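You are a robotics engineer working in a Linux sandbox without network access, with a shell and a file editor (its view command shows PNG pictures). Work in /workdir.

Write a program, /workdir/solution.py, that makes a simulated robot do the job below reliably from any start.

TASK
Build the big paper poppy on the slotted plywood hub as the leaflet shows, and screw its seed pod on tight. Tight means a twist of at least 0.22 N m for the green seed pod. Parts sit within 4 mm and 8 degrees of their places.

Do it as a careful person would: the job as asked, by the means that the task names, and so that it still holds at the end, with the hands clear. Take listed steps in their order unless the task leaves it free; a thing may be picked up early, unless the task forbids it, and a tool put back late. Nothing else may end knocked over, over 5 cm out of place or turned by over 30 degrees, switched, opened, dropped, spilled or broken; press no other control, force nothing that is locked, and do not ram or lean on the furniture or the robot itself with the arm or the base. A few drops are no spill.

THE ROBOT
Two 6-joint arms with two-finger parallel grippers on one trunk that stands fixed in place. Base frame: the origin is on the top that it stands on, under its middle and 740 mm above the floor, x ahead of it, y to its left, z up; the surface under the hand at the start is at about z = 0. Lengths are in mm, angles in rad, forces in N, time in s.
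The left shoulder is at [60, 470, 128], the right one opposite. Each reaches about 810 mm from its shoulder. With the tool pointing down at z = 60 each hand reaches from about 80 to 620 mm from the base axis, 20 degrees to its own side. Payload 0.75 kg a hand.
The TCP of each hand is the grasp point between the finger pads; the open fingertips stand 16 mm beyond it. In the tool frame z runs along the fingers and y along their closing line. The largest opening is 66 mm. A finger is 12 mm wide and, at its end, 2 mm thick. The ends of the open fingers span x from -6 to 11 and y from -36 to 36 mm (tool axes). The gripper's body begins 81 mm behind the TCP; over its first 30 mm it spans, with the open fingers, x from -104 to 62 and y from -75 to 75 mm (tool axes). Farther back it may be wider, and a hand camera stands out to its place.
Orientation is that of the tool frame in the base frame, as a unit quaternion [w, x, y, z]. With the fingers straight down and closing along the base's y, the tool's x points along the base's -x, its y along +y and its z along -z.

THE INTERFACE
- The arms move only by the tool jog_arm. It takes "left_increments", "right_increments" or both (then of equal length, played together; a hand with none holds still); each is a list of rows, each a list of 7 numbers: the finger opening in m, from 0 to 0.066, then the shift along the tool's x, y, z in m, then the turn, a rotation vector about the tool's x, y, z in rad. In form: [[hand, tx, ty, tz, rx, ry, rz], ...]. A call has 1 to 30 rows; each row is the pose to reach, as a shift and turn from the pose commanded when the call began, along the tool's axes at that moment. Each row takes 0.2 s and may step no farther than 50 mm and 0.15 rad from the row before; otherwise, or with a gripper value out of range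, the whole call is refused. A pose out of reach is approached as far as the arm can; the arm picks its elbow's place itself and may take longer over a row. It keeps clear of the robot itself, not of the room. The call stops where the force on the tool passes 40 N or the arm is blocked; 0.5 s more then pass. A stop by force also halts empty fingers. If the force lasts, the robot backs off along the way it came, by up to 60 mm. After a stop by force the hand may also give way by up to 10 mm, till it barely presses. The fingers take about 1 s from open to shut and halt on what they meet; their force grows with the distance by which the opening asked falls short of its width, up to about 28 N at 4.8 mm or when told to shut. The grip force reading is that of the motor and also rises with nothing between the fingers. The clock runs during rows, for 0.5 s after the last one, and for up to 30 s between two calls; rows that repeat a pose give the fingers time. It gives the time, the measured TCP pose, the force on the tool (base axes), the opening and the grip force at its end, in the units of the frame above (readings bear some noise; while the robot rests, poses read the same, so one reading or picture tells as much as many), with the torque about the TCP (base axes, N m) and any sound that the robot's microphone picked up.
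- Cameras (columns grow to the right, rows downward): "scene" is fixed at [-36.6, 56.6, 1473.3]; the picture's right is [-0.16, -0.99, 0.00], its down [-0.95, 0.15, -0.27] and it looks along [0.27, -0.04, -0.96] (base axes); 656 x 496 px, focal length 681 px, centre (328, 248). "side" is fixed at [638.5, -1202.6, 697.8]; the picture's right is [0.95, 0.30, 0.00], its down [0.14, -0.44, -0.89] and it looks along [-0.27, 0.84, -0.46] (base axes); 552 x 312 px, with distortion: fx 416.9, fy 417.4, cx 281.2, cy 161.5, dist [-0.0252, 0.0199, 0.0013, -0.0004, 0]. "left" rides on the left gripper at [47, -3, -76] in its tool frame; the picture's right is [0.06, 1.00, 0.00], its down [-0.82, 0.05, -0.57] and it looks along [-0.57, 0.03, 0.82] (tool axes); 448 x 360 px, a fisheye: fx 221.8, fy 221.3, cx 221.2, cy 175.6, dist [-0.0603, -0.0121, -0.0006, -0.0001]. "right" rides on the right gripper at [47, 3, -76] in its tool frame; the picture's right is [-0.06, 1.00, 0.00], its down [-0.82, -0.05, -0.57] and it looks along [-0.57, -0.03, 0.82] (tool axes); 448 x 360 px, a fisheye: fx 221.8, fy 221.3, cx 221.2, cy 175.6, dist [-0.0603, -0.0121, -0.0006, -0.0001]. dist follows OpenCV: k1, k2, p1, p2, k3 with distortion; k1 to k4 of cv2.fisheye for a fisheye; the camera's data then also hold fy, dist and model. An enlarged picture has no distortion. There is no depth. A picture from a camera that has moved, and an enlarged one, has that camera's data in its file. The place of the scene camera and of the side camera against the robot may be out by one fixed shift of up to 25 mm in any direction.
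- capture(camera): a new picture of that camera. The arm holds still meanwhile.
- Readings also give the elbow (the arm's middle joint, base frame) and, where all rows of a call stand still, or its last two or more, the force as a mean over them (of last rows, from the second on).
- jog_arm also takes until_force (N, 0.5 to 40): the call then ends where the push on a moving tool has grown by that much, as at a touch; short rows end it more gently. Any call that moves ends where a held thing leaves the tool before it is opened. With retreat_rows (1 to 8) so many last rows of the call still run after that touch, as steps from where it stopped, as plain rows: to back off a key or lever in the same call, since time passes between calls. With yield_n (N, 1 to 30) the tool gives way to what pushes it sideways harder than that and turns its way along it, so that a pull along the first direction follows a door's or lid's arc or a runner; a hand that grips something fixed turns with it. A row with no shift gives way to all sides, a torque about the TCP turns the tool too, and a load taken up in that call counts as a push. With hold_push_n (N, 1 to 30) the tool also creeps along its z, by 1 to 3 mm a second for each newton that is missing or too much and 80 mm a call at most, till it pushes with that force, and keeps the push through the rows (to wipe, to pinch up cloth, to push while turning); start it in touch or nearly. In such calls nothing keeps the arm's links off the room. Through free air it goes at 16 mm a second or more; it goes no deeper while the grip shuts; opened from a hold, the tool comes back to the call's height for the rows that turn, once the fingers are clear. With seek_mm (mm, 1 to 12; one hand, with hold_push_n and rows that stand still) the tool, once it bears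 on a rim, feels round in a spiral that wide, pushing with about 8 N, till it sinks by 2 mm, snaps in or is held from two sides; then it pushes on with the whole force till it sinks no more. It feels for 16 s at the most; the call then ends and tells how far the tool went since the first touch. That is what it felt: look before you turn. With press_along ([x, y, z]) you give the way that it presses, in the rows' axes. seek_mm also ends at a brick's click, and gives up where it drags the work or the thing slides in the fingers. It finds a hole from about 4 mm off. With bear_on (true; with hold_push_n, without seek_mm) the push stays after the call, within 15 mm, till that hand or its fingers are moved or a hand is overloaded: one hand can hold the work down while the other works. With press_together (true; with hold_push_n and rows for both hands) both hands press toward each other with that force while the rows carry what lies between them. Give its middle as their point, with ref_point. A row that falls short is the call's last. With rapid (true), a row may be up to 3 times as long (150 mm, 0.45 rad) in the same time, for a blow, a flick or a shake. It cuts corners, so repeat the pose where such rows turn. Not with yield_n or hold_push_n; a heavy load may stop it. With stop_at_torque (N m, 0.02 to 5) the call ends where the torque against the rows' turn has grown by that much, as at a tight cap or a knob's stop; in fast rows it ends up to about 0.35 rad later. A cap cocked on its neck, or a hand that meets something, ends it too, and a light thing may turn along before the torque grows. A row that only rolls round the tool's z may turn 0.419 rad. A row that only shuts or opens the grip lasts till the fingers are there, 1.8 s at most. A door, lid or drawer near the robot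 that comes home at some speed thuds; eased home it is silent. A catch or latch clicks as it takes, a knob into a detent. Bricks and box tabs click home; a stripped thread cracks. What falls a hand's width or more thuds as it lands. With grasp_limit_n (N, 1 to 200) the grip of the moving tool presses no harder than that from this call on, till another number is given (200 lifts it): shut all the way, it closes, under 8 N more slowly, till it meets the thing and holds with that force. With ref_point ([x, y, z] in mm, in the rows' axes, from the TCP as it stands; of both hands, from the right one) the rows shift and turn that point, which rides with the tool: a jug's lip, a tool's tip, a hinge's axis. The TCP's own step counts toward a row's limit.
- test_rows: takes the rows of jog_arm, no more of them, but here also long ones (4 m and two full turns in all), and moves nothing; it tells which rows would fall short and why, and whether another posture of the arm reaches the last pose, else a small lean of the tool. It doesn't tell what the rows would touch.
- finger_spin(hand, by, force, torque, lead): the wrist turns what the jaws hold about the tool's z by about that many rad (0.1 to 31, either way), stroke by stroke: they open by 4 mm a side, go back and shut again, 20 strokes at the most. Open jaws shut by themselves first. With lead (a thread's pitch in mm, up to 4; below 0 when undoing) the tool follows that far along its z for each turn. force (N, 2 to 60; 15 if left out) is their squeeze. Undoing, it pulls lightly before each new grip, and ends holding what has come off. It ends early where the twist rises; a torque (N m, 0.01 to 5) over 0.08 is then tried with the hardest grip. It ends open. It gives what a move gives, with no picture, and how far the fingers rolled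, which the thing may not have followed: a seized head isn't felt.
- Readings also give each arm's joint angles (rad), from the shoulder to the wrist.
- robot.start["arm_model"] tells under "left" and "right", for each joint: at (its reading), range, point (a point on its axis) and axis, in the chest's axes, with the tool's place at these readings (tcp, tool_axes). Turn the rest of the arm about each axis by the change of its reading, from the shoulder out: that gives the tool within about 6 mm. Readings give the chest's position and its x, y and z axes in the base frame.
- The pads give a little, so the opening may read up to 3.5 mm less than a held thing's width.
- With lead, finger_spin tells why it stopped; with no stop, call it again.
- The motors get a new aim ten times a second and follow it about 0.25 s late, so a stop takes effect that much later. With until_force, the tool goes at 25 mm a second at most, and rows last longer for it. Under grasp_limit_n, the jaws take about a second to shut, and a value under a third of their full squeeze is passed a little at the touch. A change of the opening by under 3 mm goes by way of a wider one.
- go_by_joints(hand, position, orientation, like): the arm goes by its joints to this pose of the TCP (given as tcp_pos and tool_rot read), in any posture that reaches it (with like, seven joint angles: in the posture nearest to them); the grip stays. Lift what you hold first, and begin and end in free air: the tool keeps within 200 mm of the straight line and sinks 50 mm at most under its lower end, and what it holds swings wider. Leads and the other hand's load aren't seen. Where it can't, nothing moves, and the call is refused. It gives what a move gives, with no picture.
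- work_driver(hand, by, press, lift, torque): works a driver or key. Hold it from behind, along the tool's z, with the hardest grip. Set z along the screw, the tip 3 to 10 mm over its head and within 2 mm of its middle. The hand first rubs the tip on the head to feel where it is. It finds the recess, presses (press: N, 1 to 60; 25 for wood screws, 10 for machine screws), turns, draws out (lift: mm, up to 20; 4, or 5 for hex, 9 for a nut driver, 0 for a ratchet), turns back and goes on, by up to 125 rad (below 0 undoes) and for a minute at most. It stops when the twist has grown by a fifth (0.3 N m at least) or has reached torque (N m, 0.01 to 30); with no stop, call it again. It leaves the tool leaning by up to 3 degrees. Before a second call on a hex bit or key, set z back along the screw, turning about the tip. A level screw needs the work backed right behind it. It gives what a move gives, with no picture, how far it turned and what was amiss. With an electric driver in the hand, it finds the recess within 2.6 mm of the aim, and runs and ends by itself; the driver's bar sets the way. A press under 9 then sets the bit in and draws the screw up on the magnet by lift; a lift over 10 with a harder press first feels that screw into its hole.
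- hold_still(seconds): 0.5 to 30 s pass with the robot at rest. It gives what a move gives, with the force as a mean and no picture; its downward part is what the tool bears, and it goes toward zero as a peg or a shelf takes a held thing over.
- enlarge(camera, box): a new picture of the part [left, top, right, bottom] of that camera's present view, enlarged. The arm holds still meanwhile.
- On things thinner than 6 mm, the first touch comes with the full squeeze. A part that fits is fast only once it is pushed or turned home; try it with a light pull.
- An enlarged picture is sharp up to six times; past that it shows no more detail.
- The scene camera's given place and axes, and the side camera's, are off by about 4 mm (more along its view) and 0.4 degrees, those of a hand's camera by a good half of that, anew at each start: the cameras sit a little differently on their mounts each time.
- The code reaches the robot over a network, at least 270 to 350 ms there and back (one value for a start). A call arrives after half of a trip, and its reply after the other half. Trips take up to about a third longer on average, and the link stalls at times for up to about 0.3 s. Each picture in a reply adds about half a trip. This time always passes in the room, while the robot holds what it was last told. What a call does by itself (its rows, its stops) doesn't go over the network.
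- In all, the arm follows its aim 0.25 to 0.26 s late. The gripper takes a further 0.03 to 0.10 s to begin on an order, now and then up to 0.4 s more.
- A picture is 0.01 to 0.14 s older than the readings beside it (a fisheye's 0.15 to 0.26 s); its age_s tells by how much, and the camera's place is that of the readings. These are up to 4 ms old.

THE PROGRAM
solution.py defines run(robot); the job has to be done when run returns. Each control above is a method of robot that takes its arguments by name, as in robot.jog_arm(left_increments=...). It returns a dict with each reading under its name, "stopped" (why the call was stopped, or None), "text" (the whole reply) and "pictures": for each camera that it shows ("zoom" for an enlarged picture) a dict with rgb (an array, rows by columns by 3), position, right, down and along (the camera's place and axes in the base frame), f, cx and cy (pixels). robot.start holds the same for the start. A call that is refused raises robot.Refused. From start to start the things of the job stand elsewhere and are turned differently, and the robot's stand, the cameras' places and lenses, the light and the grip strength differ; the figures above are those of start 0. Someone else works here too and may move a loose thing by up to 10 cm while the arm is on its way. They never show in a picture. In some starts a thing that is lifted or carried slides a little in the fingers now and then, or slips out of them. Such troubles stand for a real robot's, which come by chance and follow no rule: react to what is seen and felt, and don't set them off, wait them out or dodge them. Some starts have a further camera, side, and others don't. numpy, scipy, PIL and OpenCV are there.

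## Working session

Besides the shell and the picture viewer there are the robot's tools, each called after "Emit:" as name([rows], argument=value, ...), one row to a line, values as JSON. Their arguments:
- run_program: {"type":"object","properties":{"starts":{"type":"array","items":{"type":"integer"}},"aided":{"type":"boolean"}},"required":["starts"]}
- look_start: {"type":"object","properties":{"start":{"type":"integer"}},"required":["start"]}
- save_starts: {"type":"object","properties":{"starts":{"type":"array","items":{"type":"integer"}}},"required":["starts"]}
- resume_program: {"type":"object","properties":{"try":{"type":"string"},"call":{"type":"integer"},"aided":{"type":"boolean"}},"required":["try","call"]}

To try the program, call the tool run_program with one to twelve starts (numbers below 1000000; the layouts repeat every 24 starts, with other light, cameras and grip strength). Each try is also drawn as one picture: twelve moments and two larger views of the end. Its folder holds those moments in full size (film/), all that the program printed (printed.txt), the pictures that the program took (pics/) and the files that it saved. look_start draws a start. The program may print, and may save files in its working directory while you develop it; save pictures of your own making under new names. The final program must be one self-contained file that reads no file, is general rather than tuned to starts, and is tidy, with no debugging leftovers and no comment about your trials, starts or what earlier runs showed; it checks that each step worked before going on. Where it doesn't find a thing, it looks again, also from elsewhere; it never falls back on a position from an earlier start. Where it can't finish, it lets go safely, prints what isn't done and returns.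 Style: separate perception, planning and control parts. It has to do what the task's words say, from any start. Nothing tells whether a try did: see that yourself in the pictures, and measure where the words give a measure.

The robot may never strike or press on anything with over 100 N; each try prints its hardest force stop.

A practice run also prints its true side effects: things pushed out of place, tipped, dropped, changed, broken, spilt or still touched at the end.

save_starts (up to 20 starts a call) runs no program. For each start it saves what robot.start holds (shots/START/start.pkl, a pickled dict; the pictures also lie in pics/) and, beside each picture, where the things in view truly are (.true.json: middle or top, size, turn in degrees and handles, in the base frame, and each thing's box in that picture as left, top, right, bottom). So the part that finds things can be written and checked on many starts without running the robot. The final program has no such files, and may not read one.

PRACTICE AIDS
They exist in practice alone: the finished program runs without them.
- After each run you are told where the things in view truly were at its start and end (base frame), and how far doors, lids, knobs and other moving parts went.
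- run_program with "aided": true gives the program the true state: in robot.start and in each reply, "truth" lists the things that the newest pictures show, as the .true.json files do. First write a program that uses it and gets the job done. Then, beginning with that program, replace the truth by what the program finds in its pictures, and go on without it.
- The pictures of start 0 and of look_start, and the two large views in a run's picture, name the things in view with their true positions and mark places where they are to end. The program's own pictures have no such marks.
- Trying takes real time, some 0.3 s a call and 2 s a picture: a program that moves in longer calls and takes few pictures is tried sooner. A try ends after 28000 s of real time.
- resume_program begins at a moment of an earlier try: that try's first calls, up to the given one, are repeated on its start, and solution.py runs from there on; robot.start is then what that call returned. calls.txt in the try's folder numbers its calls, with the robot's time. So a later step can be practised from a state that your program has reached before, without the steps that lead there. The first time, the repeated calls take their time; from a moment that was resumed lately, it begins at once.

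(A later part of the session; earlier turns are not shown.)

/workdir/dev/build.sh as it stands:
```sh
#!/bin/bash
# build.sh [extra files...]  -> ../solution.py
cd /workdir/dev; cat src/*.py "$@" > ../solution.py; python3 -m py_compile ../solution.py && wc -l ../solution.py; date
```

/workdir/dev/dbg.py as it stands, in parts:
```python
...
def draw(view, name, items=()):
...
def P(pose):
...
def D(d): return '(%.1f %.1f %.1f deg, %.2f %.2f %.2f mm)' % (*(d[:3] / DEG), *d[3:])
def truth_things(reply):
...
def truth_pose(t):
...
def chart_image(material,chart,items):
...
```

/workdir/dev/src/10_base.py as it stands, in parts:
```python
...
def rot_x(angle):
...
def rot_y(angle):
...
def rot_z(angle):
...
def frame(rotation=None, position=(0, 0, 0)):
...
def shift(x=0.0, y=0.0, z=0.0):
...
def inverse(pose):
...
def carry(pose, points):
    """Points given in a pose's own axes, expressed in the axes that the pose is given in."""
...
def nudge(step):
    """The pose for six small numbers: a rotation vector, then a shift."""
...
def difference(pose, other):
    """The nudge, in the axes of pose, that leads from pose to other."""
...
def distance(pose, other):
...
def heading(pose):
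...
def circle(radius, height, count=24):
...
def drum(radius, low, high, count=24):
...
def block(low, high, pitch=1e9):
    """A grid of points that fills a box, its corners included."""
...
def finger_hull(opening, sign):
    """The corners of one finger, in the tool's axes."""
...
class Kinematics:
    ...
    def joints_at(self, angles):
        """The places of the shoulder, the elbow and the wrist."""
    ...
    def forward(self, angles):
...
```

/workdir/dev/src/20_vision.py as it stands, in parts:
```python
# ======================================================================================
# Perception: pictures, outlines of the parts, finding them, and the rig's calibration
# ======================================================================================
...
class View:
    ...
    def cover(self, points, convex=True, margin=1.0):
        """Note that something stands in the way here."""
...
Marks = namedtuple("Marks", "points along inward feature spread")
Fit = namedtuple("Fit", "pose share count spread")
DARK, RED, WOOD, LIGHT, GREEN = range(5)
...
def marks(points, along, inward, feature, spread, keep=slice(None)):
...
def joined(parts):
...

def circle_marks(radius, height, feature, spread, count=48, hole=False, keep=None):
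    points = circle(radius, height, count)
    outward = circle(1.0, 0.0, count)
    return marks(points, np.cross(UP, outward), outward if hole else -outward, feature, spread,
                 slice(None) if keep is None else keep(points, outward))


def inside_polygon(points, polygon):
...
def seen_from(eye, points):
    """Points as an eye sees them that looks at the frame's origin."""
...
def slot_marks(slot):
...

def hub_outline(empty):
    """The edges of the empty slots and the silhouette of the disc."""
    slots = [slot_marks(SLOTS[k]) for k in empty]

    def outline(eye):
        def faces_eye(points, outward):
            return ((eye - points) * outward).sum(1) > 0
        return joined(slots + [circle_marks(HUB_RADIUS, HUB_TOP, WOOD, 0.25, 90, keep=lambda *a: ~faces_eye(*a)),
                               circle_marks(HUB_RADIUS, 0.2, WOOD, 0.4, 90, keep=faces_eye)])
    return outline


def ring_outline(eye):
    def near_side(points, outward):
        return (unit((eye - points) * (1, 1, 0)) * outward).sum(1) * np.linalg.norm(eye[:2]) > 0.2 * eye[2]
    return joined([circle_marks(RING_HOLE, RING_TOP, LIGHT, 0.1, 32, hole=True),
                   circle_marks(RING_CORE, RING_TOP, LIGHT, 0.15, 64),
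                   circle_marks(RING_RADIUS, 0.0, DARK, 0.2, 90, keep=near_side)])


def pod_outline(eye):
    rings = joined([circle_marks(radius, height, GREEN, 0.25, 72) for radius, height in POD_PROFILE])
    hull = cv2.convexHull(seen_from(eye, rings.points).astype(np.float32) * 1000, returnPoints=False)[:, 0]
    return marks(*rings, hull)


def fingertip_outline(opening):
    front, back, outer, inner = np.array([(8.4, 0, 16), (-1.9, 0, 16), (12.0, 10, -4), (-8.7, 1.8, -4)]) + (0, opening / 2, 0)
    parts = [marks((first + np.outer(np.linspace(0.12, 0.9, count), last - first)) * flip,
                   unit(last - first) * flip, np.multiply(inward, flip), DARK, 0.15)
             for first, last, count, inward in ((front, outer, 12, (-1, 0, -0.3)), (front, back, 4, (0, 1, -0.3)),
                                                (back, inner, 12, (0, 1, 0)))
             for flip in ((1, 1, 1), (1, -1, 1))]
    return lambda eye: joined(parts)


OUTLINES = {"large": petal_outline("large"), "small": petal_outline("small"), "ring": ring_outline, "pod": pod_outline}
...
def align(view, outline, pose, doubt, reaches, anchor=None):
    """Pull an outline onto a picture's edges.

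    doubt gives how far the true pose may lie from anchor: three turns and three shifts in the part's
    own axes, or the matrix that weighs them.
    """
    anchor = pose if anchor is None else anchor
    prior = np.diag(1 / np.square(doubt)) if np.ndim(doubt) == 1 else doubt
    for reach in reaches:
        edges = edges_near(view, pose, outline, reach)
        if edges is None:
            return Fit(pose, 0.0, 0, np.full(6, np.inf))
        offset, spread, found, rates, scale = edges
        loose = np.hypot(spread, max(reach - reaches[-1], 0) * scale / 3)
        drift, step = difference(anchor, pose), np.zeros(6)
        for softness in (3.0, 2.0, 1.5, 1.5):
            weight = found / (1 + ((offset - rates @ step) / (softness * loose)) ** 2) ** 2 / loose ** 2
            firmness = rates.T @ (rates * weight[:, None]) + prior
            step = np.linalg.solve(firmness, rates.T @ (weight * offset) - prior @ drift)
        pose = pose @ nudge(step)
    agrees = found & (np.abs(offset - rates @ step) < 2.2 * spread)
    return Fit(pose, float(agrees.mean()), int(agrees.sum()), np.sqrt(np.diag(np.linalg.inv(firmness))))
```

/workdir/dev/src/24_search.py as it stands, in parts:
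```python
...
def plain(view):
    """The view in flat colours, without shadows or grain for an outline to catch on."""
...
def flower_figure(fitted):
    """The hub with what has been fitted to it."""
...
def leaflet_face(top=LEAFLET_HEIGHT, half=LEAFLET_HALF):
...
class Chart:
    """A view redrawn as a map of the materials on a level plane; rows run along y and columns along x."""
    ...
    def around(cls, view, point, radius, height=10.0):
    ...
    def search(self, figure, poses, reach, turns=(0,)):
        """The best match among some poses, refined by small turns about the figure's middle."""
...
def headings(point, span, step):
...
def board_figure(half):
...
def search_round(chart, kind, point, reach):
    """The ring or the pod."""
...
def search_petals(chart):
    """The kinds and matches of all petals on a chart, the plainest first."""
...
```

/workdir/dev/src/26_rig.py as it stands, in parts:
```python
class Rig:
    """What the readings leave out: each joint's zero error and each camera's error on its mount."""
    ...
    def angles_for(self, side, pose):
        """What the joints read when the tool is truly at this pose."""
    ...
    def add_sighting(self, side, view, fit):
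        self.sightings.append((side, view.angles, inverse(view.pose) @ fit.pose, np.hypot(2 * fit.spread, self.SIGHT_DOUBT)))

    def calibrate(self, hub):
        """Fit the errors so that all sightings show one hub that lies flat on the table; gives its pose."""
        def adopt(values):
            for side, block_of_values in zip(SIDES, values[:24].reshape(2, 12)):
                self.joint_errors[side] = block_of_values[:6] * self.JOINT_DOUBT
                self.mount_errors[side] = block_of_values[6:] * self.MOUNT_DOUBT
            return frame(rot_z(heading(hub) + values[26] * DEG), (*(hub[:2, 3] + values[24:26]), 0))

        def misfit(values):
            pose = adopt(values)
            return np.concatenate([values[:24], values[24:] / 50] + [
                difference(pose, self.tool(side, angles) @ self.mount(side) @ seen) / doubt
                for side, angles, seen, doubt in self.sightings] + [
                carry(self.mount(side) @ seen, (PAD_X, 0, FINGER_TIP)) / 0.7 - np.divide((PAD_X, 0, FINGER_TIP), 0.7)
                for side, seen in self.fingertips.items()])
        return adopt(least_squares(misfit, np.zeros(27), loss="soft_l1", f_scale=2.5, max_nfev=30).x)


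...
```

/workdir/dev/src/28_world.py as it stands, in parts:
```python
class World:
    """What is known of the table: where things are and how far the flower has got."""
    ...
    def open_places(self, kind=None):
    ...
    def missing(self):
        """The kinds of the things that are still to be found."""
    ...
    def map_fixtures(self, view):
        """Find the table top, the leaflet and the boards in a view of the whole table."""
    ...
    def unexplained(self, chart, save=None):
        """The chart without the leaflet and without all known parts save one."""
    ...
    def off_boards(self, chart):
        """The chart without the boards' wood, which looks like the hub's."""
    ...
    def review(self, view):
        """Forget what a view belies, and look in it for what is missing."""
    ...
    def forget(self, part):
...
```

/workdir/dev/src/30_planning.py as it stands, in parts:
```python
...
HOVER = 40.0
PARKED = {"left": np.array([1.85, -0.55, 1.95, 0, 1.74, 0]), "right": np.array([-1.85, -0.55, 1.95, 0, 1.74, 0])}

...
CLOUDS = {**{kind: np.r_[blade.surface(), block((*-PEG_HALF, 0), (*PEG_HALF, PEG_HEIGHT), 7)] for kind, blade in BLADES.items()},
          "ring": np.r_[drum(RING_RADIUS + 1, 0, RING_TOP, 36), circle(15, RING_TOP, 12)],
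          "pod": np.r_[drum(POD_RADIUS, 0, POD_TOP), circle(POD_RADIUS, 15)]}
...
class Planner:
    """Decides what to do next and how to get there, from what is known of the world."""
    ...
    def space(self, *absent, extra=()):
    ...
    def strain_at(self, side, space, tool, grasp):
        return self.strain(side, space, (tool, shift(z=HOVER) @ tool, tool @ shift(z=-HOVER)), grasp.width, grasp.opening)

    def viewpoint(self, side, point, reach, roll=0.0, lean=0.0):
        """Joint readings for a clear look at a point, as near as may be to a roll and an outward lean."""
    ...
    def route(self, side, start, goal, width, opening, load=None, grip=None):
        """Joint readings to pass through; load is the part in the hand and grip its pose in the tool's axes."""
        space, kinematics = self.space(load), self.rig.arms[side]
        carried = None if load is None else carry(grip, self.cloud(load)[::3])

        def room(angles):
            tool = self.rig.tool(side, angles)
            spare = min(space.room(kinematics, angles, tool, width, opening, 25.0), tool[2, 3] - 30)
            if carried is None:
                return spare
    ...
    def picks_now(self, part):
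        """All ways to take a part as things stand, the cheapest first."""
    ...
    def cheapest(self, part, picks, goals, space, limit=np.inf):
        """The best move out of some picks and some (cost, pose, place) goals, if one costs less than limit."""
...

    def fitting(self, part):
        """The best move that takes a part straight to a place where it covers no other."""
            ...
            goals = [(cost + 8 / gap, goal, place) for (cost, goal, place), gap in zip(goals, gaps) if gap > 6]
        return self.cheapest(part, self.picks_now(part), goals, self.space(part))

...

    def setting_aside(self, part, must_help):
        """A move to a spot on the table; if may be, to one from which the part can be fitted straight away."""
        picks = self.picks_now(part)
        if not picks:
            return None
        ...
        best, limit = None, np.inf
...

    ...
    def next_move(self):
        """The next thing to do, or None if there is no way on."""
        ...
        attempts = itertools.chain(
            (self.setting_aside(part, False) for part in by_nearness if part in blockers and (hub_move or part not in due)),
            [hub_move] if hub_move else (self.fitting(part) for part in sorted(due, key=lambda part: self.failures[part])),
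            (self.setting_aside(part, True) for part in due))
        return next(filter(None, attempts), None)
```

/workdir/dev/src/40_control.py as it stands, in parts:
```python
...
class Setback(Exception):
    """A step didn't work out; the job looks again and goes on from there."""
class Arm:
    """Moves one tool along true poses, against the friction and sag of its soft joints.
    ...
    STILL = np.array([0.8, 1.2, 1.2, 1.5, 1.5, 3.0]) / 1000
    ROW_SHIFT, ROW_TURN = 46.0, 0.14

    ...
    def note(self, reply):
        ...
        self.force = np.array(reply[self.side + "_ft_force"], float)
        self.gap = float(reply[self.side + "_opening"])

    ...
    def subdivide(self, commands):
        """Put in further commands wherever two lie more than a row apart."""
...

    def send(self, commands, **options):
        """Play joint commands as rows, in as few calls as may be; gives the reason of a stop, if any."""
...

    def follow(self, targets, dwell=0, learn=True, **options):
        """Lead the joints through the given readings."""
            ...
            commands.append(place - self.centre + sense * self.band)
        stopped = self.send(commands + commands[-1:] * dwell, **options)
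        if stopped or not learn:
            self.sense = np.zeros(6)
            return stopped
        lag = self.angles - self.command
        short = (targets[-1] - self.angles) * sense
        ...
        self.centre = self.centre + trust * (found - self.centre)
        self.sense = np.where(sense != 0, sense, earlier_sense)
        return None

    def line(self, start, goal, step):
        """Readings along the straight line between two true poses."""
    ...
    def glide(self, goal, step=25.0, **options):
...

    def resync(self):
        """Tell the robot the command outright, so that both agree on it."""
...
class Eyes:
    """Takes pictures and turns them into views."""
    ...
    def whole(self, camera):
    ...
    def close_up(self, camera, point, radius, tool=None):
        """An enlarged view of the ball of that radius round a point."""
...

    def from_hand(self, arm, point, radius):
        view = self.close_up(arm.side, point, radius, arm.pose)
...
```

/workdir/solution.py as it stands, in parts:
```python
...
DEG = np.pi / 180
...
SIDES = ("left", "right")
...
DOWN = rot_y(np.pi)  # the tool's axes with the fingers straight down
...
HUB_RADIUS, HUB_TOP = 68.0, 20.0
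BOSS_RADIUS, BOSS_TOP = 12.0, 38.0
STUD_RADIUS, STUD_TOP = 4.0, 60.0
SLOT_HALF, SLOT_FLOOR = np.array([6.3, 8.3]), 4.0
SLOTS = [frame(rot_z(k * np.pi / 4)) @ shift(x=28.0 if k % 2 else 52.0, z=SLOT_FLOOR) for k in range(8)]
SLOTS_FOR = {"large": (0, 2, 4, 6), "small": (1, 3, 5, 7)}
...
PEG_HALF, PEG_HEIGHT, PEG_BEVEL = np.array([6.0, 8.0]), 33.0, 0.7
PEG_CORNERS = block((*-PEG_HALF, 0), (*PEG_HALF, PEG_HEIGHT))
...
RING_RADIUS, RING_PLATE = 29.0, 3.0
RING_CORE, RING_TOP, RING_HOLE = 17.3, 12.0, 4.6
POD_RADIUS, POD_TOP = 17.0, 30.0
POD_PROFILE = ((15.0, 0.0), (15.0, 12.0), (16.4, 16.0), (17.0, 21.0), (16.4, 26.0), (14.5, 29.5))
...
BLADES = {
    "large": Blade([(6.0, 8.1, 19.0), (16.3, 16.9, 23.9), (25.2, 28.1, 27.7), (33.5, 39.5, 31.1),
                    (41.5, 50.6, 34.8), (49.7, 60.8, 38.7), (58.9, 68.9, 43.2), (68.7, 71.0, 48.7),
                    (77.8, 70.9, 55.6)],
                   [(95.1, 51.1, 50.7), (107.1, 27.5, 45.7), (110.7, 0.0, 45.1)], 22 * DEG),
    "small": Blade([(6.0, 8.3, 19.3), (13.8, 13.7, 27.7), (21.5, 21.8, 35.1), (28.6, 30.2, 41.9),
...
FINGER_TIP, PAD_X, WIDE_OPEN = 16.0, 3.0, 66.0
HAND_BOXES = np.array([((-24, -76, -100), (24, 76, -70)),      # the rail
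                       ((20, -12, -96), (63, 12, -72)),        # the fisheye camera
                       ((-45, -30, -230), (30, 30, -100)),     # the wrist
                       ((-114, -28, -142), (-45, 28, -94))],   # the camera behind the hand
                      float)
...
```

View /workdir/v/a.png

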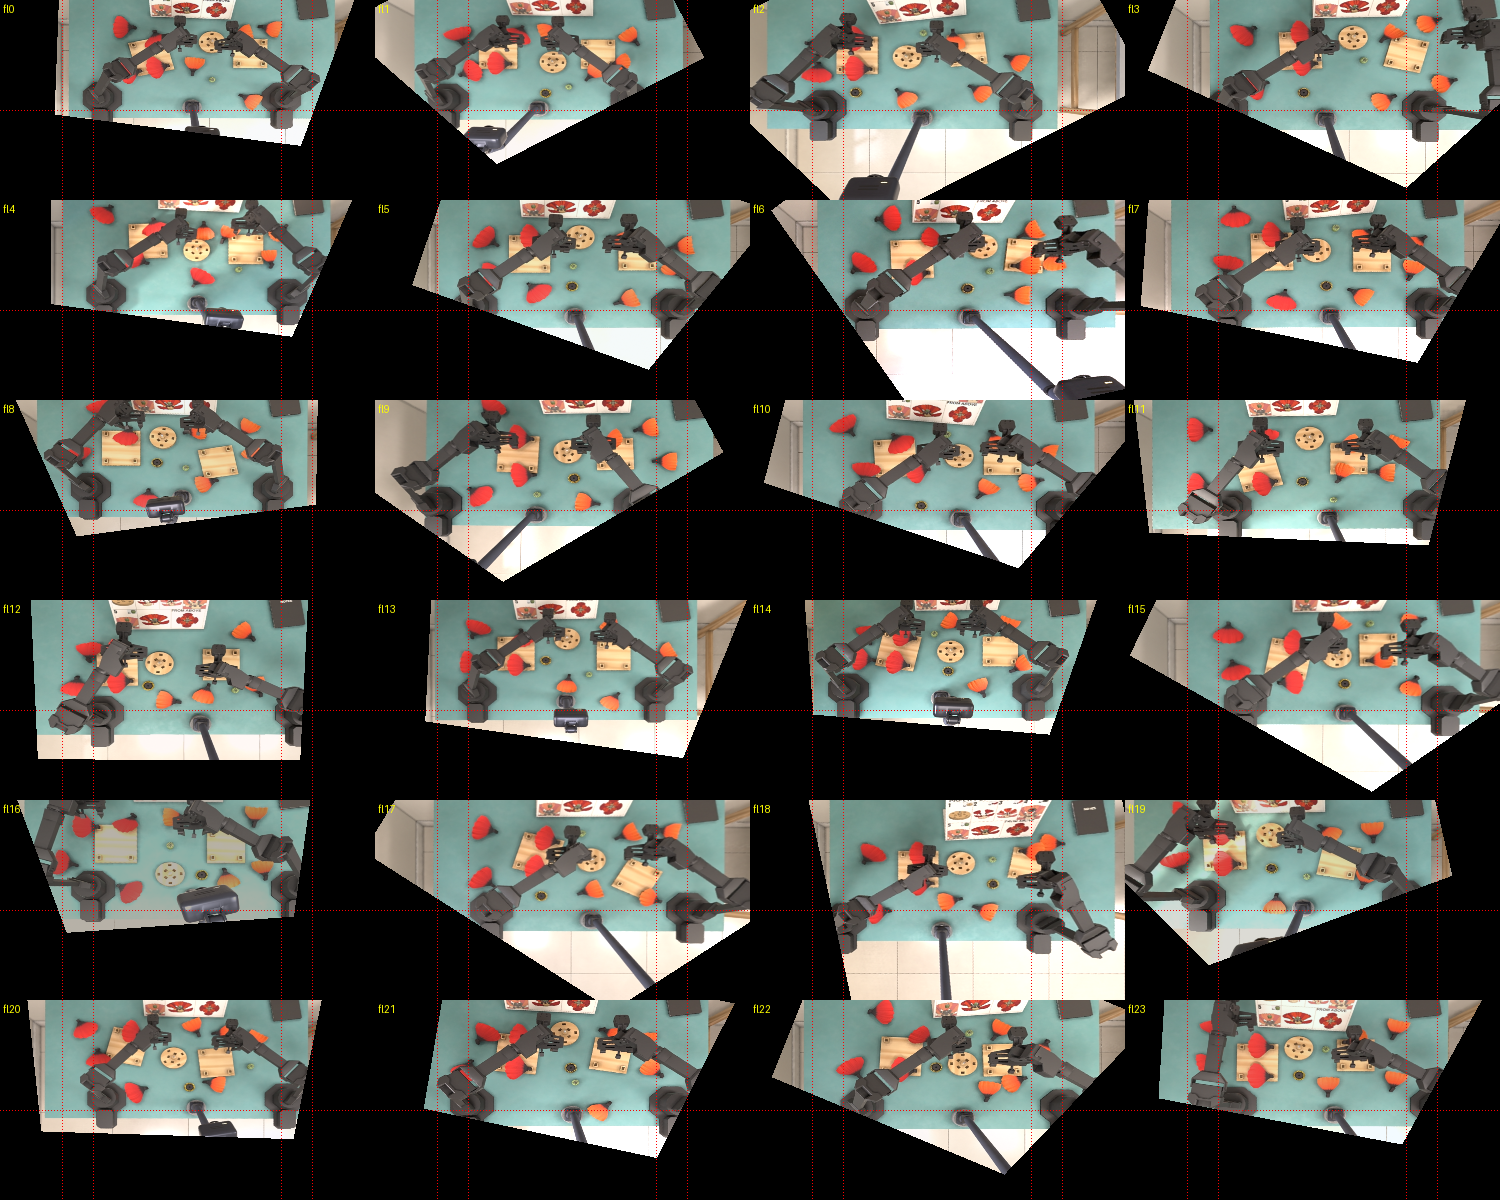

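```bash
cd /workdir/dev; python3 - <<'EOF'
s=open('src/20_vision.py').read()
s=s.replace('Fit = namedtuple("Fit", "pose share count spread")','Fit = namedtuple("Fit", "pose share count firmness")')
s=s.replace("return Fit(pose, 0.0, 0, np.full(6, np.inf))","return Fit(pose, 0.0, 0, prior)").replace("int(agrees.sum()), np.sqrt(np.diag(np.linalg.inv(firmness))))","int(agrees.sum()), firmness)")
s=s.replace('''def circle_marks(''','''def placed(pose, mark):
    return mark._replace(points=carry(pose, mark.points), along=mark.along @ pose[:3, :3].T, inward=mark.inward @ pose[:3, :3].T)


def circle_marks(''')
a=s.index('def hub_outline(');b=s.index('def ring_outline(')
s=s[:a]+'''def silhouette(eye, profile, feature, spread, count=72):
    """The outer edge of a round body, given by the radii at some heights."""
    rings = joined([circle_marks(radius, height, feature, spread, count) for radius, height in profile])
    return marks(*rings, cv2.convexHull(seen_from(eye, rings.points).astype(np.float32) * 1000, returnPoints=False)[:, 0])


def unhidden(eye, mark, fitted, own=None):
    """The marks, in the hub's frame, that neither the hub's post nor what is fitted to it stands in front of."""
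    bodies = [(drum(BOSS_RADIUS, HUB_TOP, BOSS_TOP), True), (drum(STUD_RADIUS, BOSS_TOP, STUD_TOP, 12), True)] * (own not in ("ring", "pod", "post"))
    for place in set(fitted) - {own}:
        kind, pose = PLACES[place]
        if kind in BLADES and own not in ("ring", "pod", "post"):
            bodies += [(carry(pose, PEG_CORNERS.clip((-9, -9, HUB_TOP - SLOT_FLOOR), 99)), True)]
            bodies += [(carry(pose, BLADES[kind].border * (1, 1.08, 1)), False)] * (kind == "small" or own not in SLOTS_FOR["small"])
        elif kind not in BLADES and own != "pod" and (kind, own) != ("ring", "post"):
            bodies += [(carry(pose, drum(RING_RADIUS + 2, 0, RING_TOP) if kind == "ring" else drum(POD_RADIUS, 0, POD_TOP)), True)]
    beside, hidden = seen_from(eye, mark.points - 0.7 * mark.inward), np.zeros(len(mark.points), bool)
    for points, convex in bodies:
        polygon = seen_from(eye, points)
        hidden |= inside_polygon(beside, cv2.convexHull(polygon.astype(np.float32))[:, 0] if convex else polygon)
    return marks(*mark, ~hidden)


def flower_outline(fitted):
    """The hub's slots and rim, and the pegs that stand in it."""
    slots = joined([slot_marks(slot) for slot in SLOTS])

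    def outline(eye):
        def faces_eye(points, outward):
            return ((eye - points) * outward).sum(1) > 0
        rim = [circle_marks(HUB_RADIUS, HUB_TOP, WOOD, 0.25, 90, keep=lambda *ring: ~faces_eye(*ring)),
               circle_marks(HUB_RADIUS, 0.2, WOOD, 0.4, 90, keep=faces_eye)]
        parts = [unhidden(eye, joined([slots] + rim), fitted)]
        for slot in set(fitted) & set(range(8)):
            petal = fitted_outline(slot, fitted)(carry(inverse(SLOTS[slot]), eye))
            peg = marks(*petal._replace(spread=petal.spread + 0.35), np.abs(petal.points[:, :2]).max(1) < PEG_HALF[1] + 0.1)
            parts.append(placed(SLOTS[slot], peg))
        return joined(parts)
    return outline


def fitted_outline(place, fitted):
    """What shows of a part in its place on the flower, in the part's own frame."""
    kind, pose = PLACES[place]

    def outline(eye):
        mark = OUTLINES[kind](eye)
        if kind in BLADES:
            mark = marks(*mark, mark.points[:, 2] > HUB_TOP - SLOT_FLOOR + 1)
        return placed(inverse(pose), unhidden(carry(pose, eye), placed(pose, mark), fitted, place))
    return outline


'''+s[b:]
a=s.index('def pod_outline(');b=s.index('def fingertip_outline(')
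s=s[:a]+'''def pod_outline(eye):
    return silhouette(eye, POD_PROFILE, GREEN, 0.25)


'''+s[b:]
open('src/20_vision.py','w').write(s)

s=open('src/26_rig.py').read()
s=s.replace('''        self.sightings.append((side, view.angles, inverse(view.pose) @ fit.pose, np.hypot(2 * fit.spread, self.SIGHT_DOUBT)))''','''        doubt = np.sqrt(4 * np.diag(np.linalg.inv(fit.firmness)) + self.SIGHT_DOUBT ** 2)
        self.sightings.append((side, view.angles, inverse(view.pose) @ fit.pose, doubt))''')
s=s.replace('''show one hub that lies flat on the table; gives its pose."""''','''show one hub that lies flat on the table.

        Gives its pose, and the worst misfit as a multiple of what is to be expected.
        """''')
s=s.replace('''        return adopt(least_squares(misfit, np.zeros(27), loss="soft_l1", f_scale=2.5, max_nfev=30).x)''','''        result = least_squares(misfit, np.zeros(27), loss="soft_l1", f_scale=2.5, max_nfev=30)
        return adopt(result.x), np.abs(result.fun).max()''')
open('src/26_rig.py','w').write(s)

s=open('src/30_planning.py').read()
s=s.replace('''PARKED = {"left": np.array([1.85, -0.55, 1.95, 0, 1.74, 0]), "right": np.array([-1.85, -0.55, 1.95, 0, 1.74, 0])}''','''PARKED = {"left": np.array([1.8, -0.3, 2.0, 0, 1.44, 0]), "right": np.array([-1.8, -0.3, 2.0, 0, 1.44, 0])}''')
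s=s.replace("(tool, shift(z=HOVER) @ tool, tool @ shift(z=-HOVER))","(tool, shift(z=HOVER / 2) @ tool, shift(z=HOVER) @ tool)")
s=s.replace('''    def fitting(self, part):''','''    def fitting(self, part, picks):''').replace("return self.cheapest(part, self.picks_now(part), goals, self.space(part))","return self.cheapest(part, picks, goals, self.space(part))")
s=s.replace('''    def setting_aside(self, part, must_help):''','''    def setting_aside(self, part, picks, must_help=False):''').replace('''        picks = self.picks_now(part)
        if not picks:''','''        if not picks:''')
s=s.replace("self.setting_aside(part, False)","self.setting_aside(part, self.picks_now(part))").replace("self.setting_aside(part, True)","self.setting_aside(part, self.picks_now(part), True)").replace("(self.fitting(part) for","(self.fitting(part, self.picks_now(part)) for")
s+='''
    def onward(self, move, grip):
        """The move planned anew for the way the part has come to sit in the hand; grip is its pose in the tool's axes."""
        tool = inverse(grip)
        lowest_tip = carry(tool, finger_hull(move.grasp.width, 1)[:4])[:, 2].min()
        fits = move.grasp.fits and (move.part.kind not in BLADES or lowest_tip > HUB_TOP - SLOT_FLOOR + 0.5)
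        picks = [(0.0, move.side, move.grasp._replace(tool=tool, fits=fits))]
        if move.place is not None:
            return self.fitting(move.part, picks) or self.setting_aside(move.part, picks)
        same = self.cheapest(move.part, picks, [(0, move.goal, None)], self.space(move.part))
        return same or (None if move.part.kind == "hub" else self.setting_aside(move.part, picks))
'''
open('src/30_planning.py','w').write(s)

s=open('src/40_control.py').read()
a=s.index('    def send(');b=s.index('    def follow(')
s=s[:a]+'''    def jog(self, rows, **options):
        self.note(self.robot.jog_arm(**{self.side + "_increments": np.asarray(rows).tolist()}, **options))
        return self.reply["stopped"]

    def send(self, commands):
        """Play joint commands as rows, in as few calls as may be."""
        commands = self.subdivide(commands)
        while commands:
            rows = self.rows(commands[:30])
            fine = np.linalg.norm(np.diff(rows[:, 4:], axis=0), axis=1) < 0.149
            count = len(rows) if fine.all() else int(fine.argmin()) + 1
            stopped = self.jog(rows[:count])
            if stopped:
                self.relax()
                raise Setback(f"the {self.side} arm stopped: {stopped}")
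            self.command, commands = commands[count - 1], commands[count:]

'''+s[b:]
s=s.replace('''    def follow(self, targets, dwell=0, learn=True, **options):''','''    def follow(self, targets, learn=True):''')
s=s.replace('''        stopped = self.send(commands + commands[-1:] * dwell, **options)
        if stopped or not learn:
            self.sense = np.zeros(6)
            return stopped
''','''        self.send(commands)
        if not learn:
            self.sense = np.zeros(6)
            return
''').replace('''        self.sense = np.where(sense != 0, sense, earlier_sense)
        return None
''','''        self.sense = np.where(sense != 0, sense, earlier_sense)
''')
a=s.index('    def line(');b=s.index('    def resync(')
s=s[:a]+'''    def glide(self, goal, step=25.0, learn=True):
        """Move the tool along a straight line, step mm a row."""
        way = difference(self.pose, goal)
        count = int(max(np.linalg.norm(way[3:]) / step, np.linalg.norm(way[:3]) / 0.12)) + 1
        self.follow([self.rig.angles_for(self.side, self.pose @ nudge(way * k / count)) for k in range(1, count + 1)], learn)

    def rise(self, height, step=10.0):
        self.glide(shift(z=height) @ self.pose, step)

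    def downward(self, tool):
        """How the readings change for each mm that the tool sinks."""
        return (self.rig.angles_for(self.side, shift(z=-10) @ tool) - self.rig.angles_for(self.side, tool)) / 10

    def close_in(self, goal, point, within, tries=5):
        """Come down onto a pose until a point of the tool is within so many mm sideways of its aim.

        Each try takes the same run-up, so that friction does the same each time and can be allowed for,
        and leaves every joint ready to go on sinking.
        """
        target, down = self.rig.angles_for(self.side, goal), self.downward(goal)
        sense = np.where(down < 0, -1.0, 1.0)
        run_up = 9 * down + 0.005 * sense
        for _ in range(tries):
            aim = target - self.centre + sense * self.band
            start = aim - run_up - 2 * sense * self.band
            self.send([start] * 2 + [aim - run_up * share for share in (0.9, 0.55, 0.25, 0.0)])
            self.centre = self.centre + 0.8 * (self.angles - target)
            miss = carry(goal, point) - carry(self.pose, point)
            if np.linalg.norm(miss[:2]) < within and abs(miss[2]) < 1.5:
                break
        self.sense = sense

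    def sink(self, depth, step=3.0):
        """Go on down from where close_in ended."""
        pose, here = self.pose, self.rig.angles_for(self.side, self.pose)
        count = int(depth / step) + 1
        self.send([self.command + self.rig.angles_for(self.side, shift(z=-depth * k / count) @ pose) - here for k in range(1, count + 1)])

    def levers(self):
        """The torque on each joint, in N mm, for each newton that the tool presses down with."""
        outward = np.array([np.cos(self.angles[0]), np.sin(self.angles[0]), 0])
        shoulder, elbow, wrist = ((self.pose[:3, 3] - joint) @ outward for joint in self.kin.joints_at(self.angles))
        return np.array([0, shoulder, elbow, 0, wrist, 0])

    def bear_down(self, force):
        """Press straight down on what the tool rests on, with about that many newtons."""
        levers = self.levers()
        lead = self.band * np.sign(levers) * (np.abs(levers) > 20) + force * levers / self.STIFFNESS
        self.send([self.angles - self.centre + lead * share for share in (0.5, 0.8, 1.0)])

    def seek(self, width, force):
        """Let the tool feel for a hole below it."""
        self.jog([[self.opening / 1000] + [0.0] * 6] * 3, hold_push_n=force, seek_mm=width, press_along=(-self.pose[2, :3]).tolist())
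        self.relax()

    def roll(self, angle, rate=0.4, sink=0.0, **options):
        """Turn about the tool's own z, rate rad a row; tells whether the turn was cut short."""
        count = int(abs(angle) / rate) + 1
        stopped = self.jog([[self.opening / 1000, 0, 0, sink * k / count / 1000, 0, 0, angle * k / count] for k in range(1, count + 1)], **options)
        self.command = self.command + self.downward(self.pose) * sink + (0, 0, 0, 0, 0, angle)
        return bool(stopped)

    def grip(self, opening):
        """Open or shut the fingers, with the arm bearing on nothing."""
        rows = 1 if opening == 0 else 2 + int(abs(opening - self.gap) / 14)
        self.opening = float(opening)
        self.send([self.angles - self.centre] * rows)

    def relax(self):
        """Take the present posture as the command, after the robot has moved or stopped by itself."""
        self.command, self.sense = self.angles - self.centre, np.zeros(6)
        self.resync()

'''+s[b:]
s=s.replace('''    ROW_SHIFT, ROW_TURN''','''    STIFFNESS = np.array([255.0, 255.0, 255.0, 255.0, 255.0, 255.0]) * 1000
    ROW_SHIFT, ROW_TURN''')
s=s.replace('''        self.gap = float''','''        self.moment = np.array(reply[self.side + "_moment"], float)
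        self.gap = float''')
a=s.index('    def from_hand(')
s=s[:a]+'''    def from_hand(self, arm, point=None, radius=None):
        """A view from an arm's camera, enlarged round a point if one is given, with the fingers marked off."""
        view = self.whole(arm.side) if point is None else self.close_up(arm.side, point, radius, arm.pose)
        view.tool = self.rig.tool(arm.side, view.angles)
        for sign in (1, -1):
            view.cover(carry(view.tool, finger_hull(arm.gap, sign)[:8]), margin=1.2)
        return view
'''
open('src/40_control.py','w').write(s)
EOF
cat > src/29_sight.py <<'EOF'


LEVEL = 0.002  # how far a thing that lies flat may seem to be tilted, in rad


def refine(view, outline, pose, doubt, reach):
    """Fit an outline that is already within reach mm of its edges."""
    reaches = [step for step in (8, 6, 4, 3, 2, 1.4, 1, 0.7, 0.5) if step <= reach] + [0.5]
    return align(view, outline, pose, doubt, reaches)


def fit_petal(view, kind, guesses, doubt):
    """A petal's full pose from rough ones: first by its colours alone, then by its edges."""
    flat = plain(view)
    rough = max((align(flat, OUTLINES[kind], guess, doubt, (14, 11, 8, 6, 4, 3, 2, 2)) for guess in guesses), key=lambda fit: fit.count)
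    return refine(view, OUTLINES[kind], rough.pose, np.multiply(doubt, 0.5), 2)


def sight_flower(view, world, reach, doubt):
    """The hub's pose, within reach mm of where it is thought to be, or None."""
    pose, figure = world.hub.pose, flower_figure(world.fitted)
    if reach > 6:
        chart = world.off_boards(world.unexplained(Chart.around(view, pose[:3, 3], reach + 190, HUB_TOP), world.hub))
        match = chart.search(figure, [pose @ turn for turn in headings((0, 0, 0), 24, 6)], reach, (-3, -1.5, 0, 1.5, 3))
        pose, reach = match.pose, 4
    fit = refine(view, flower_outline(world.fitted), pose, doubt, reach)
    return fit if fit.share > 0.6 and fit.count > 25 else None


def sight_loose(view, world, part):
    """A loose part's pose in a close view of the place where it is thought to be, or None."""
    chart = world.unexplained(Chart.around(view, part.pose[:3, 3], 230), part)
    if part.kind in BLADES:
        middle = BLADES[part.kind].middle
        found = [match.pose for kind, match in search_petals(chart) if kind == part.kind]
        if not found:
            return None
        pose = min(found, key=lambda pose: np.linalg.norm(carry(pose, middle) - carry(part.pose, middle)))
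        guesses = [chart.match(FIGURES[part.kind], part.pose, 40).pose, pose]
        guesses += [pose @ shift(*middle) @ frame(rot_x(roll * DEG)) @ shift(*-middle) for roll in (-14, 14)]
        fit = fit_petal(view, part.kind, guesses, (0.3, 0.3, 0.2, 15, 15, 15))
    else:
        match = search_round(chart, part.kind, part.pose[:3, 3], 130)
        fit = refine(view, OUTLINES[part.kind], match.pose, (LEVEL, LEVEL, LEVEL, 5, 5, 5), 4) if match.score > 0.45 else None
    return fit if fit and fit.share > 0.55 else None


def sight_held(view, kind, grip, roughly):
    """The pose, in the tool's axes, of the part between the fingers, or None."""
    if kind not in BLADES:
        fit = refine(view, OUTLINES[kind], view.tool @ grip, (0.02, 0.02, LEVEL, 3, 3, 2), 4 if roughly else 2)
    elif roughly:
        swings = [view.tool @ shift(PAD_X, 0, 10) @ frame(rot_y(swing * DEG)) @ shift(-PAD_X, 0, -10) @ grip for swing in (0, -12, 12)]
        fit = fit_petal(view, kind, swings, (0.08, 0.2, 0.06, 5, 4, 5))
    else:
        fit = refine(view, OUTLINES[kind], view.tool @ grip, (0.01, 0.015, 0.01, 1, 1, 1), 1.4)
    return inverse(view.tool) @ fit.pose if fit.share > 0.55 and fit.count > 15 else None


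def cover_part(view, kind, pose):
    for patch in FIGURES[kind]:
        view.cover(carry(pose, patch.points), patch.convex, 1.0 if patch.convex else 3.0)
EOF
cat > src/50_job.py <<'EOF'


# ======================================================================================
# The job
# ======================================================================================

class Builder:
    """Looks, plans one move, makes it and checks it, until the poppy is built."""

    CALIBRATION_VIEWS = ((0.0, 0.5, 120), (1.3, 0.3, 150), (-1.3, 0.15, 110), (2.5, 0.2, 110))  # roll, lean, reach
    LOOKOUTS = ((130, 150), (330, 150), (230, 420), (480, 380), (250, 580), (30, 250))
    TIGHT = 0.22

    def __init__(self, robot):
        self.robot, self.rig, self.world = robot, Rig(robot.start), World()
        self.planner, self.eyes = Planner(self.rig, self.world), Eyes(robot, self.rig)
        self.arms = {side: Arm(robot, self.rig, side) for side in SIDES}
        self.calibrated, self.tight = False, False
        self.move, self.grip = None, None  # the move under way, and its part's pose in the tool's axes while held

    # ---- getting about

    def travel(self, arm, angles):
        """Take a free route to a posture, with the other arm out of the way."""
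        for other in self.arms.values():
            if other is not arm and angles is not PARKED[arm.side]:
                self.park(other)
        load = self.move.part if self.grip is not None and self.move.side == arm.side else None
        opening = arm.gap if load else max(arm.gap, arm.opening)
        arm.follow(self.planner.route(arm.side, arm.angles, angles, min(arm.gap, opening), opening, load, self.grip))

    def hover(self, arm, tool, height=HOVER):
        self.travel(arm, self.rig.angles_for(arm.side, shift(z=height) @ tool))

    def park(self, arm):
        if abs(arm.angles[0] - PARKED[arm.side][0]) > 0.1:
            self.travel(arm, PARKED[arm.side])
            arm.resync()

    def go_and_look(self, arm, point, reach, roll=0.0, lean=0.0):
        angles = self.planner.viewpoint(arm.side, point, reach, roll, lean)
        if angles is None:
            raise Setback("there is no clear view")
        arm.opening = WIDE_OPEN
        self.travel(arm, angles)

    # ---- looking

    def scene_view(self):
        view = self.eyes.whole("scene")
        for arm in self.arms.values():
            for hull in arm_hulls(arm.kin, arm.angles):
                view.cover(hull)
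        view.cover(drum(POLE_FOOT, 0, 20))
        return view

    def survey(self):
        """Bring the world up to date from the scene camera, and hunt with the hands' cameras for what it misses."""
        for arm in self.arms.values():
            self.park(arm)
        view = self.scene_view()
        if not self.calibrated:
            self.world.map_fixtures(view)
        self.world.review(view)
        for (x, y), (side, sign) in itertools.product(self.LOOKOUTS, zip(SIDES, (1, -1))):
            if not self.world.missing() or (self.world.hub and not self.calibrated):
                return
            self.go_and_look(self.arms[side], np.array([x, sign * y, 0.0]), 260)
            self.world.review(self.eyes.from_hand(self.arms[side]))
        if self.world.hub is None:
            raise Setback("the hub is nowhere to be seen")

    def calibrate(self):
        """Look at the hub from several sides with each hand, and find the rig's errors from that."""
        world, seen_in_scene = self.world, self.world.hub.pose
        self.rig.sightings = []
        for arm in self.arms.values():
            for roll, lean, reach in self.CALIBRATION_VIEWS:
                top = carry(world.hub.pose, (0, 0, HUB_TOP))
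                self.go_and_look(arm, top, reach, roll, lean)
                view = self.eyes.from_hand(arm, top, 110)
                fit = sight_flower(view, world, 60, (0.1, 0.1, 0.1, 10, 10, 15))
                if fit:
                    self.rig.add_sighting(arm.side, view, fit)
            if sum(sighting[0] == arm.side for sighting in self.rig.sightings) < 3:
                raise Setback("the hub isn't where it was")
            world.hub.pose, misfit = self.rig.calibrate(world.hub.pose)
            if misfit > 8:
                raise Setback("the views of the hub disagree")
        self.rig.scene_shift += world.hub.pose[:3, 3] - seen_in_scene[:3, 3]
        for arm in self.arms.values():
            self.park(arm)
        world.map_fixtures(self.scene_view())
        world.loose, self.calibrated = [], True

    def find_flower(self, arm, roll=0.0):
        hub = self.world.hub
        top = carry(hub.pose, (0, 0, HUB_TOP))
        self.go_and_look(arm, top, 150, roll)
        self.measure_flower(self.eyes.from_hand(arm, top, 130), 40)

    def measure_flower(self, view, reach):
        """Update the hub's pose from a view; it is looked for farther afield if it isn't within reach."""
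        doubt = (0.004, 0.004, 0.05, 4, 4, 2)
        fit = sight_flower(view, self.world, reach, doubt) or sight_flower(view, self.world, 50, doubt)
        if fit is None:
            raise Setback("the hub isn't where it was")
        self.world.hub.pose = frame(rot_z(heading(fit.pose)), fit.pose[:3, 3])

    def inspect(self, move):
        """Take a close look at the part that a move is about."""
        arm, part = self.arms[move.side], move.part
        roll = self.rig.angles_for(arm.side, part.pose @ move.grasp.tool)[5]
        if part.kind == "hub":
            return self.find_flower(arm, roll)
        middle = carry(part.pose, CLOUDS[part.kind].mean(0) * (0.8, 1, 1))
        self.go_and_look(arm, middle, 135, roll)
        fit = (sight_loose(self.eyes.from_hand(arm, middle, 110 if part.kind in BLADES else 70), self.world, part)
               or sight_loose(self.eyes.from_hand(arm), self.world, part))
        if fit is None:
            self.world.forget(part)
            raise Setback(f"a {NAMES[part.kind]} isn't where it was")
        part.pose = fit.pose

    def measure_grip(self, arm, roughly):
        kind = self.move.part.kind
        point, radius = ((35, 0, 30), 75) if kind in BLADES and roughly else ((4, 0, 14), 42)
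        grip = sight_held(self.eyes.from_hand(arm, carry(arm.pose @ self.grip, point), radius), kind, self.grip, roughly)
        if grip is None and not roughly:
            return self.measure_grip(arm, True)
        if grip is None:
            raise Setback(f"the {NAMES[kind]} doesn't sit in the fingers as it should")
        self.grip = grip

    # ---- picking up and putting down

    def pick_up(self, arm, part, grasp):
        arm.opening = WIDE_OPEN if part.kind in BLADES else grasp.opening
        self.hover(arm, part.pose @ grasp.tool)
        if part.kind == "hub":
            self.measure_flower(self.eyes.from_hand(arm, part.pose[:3, 3], 100), 6)
        else:
            petal = part.kind in BLADES
            view = self.eyes.from_hand(arm, carry(part.pose, (25, 0, 25) if petal else (0, 0, 8)), 70 if petal else 48)
            fit = refine(view, OUTLINES[part.kind], part.pose, (0.04, 0.04, 0.03, 2, 2, 2) if petal else (LEVEL,) * 3 + (2, 2, 1.5), 3)
            if fit.share < 0.5:
                raise Setback(f"the {NAMES[part.kind]} has moved")
            part.pose = fit.pose
        tool = part.pose @ grasp.tool
        above = carry(part.pose, CLOUDS["pod"] if part.kind == "pod" else CLOUDS["ring"])[:, 2].max() - carry(tool, (PAD_X, 0, FINGER_TIP))[2]
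        above = above + 5 if part.kind in ("ring", "pod") else 18
        arm.opening = grasp.opening
        arm.glide(shift(z=above + 12) @ tool)
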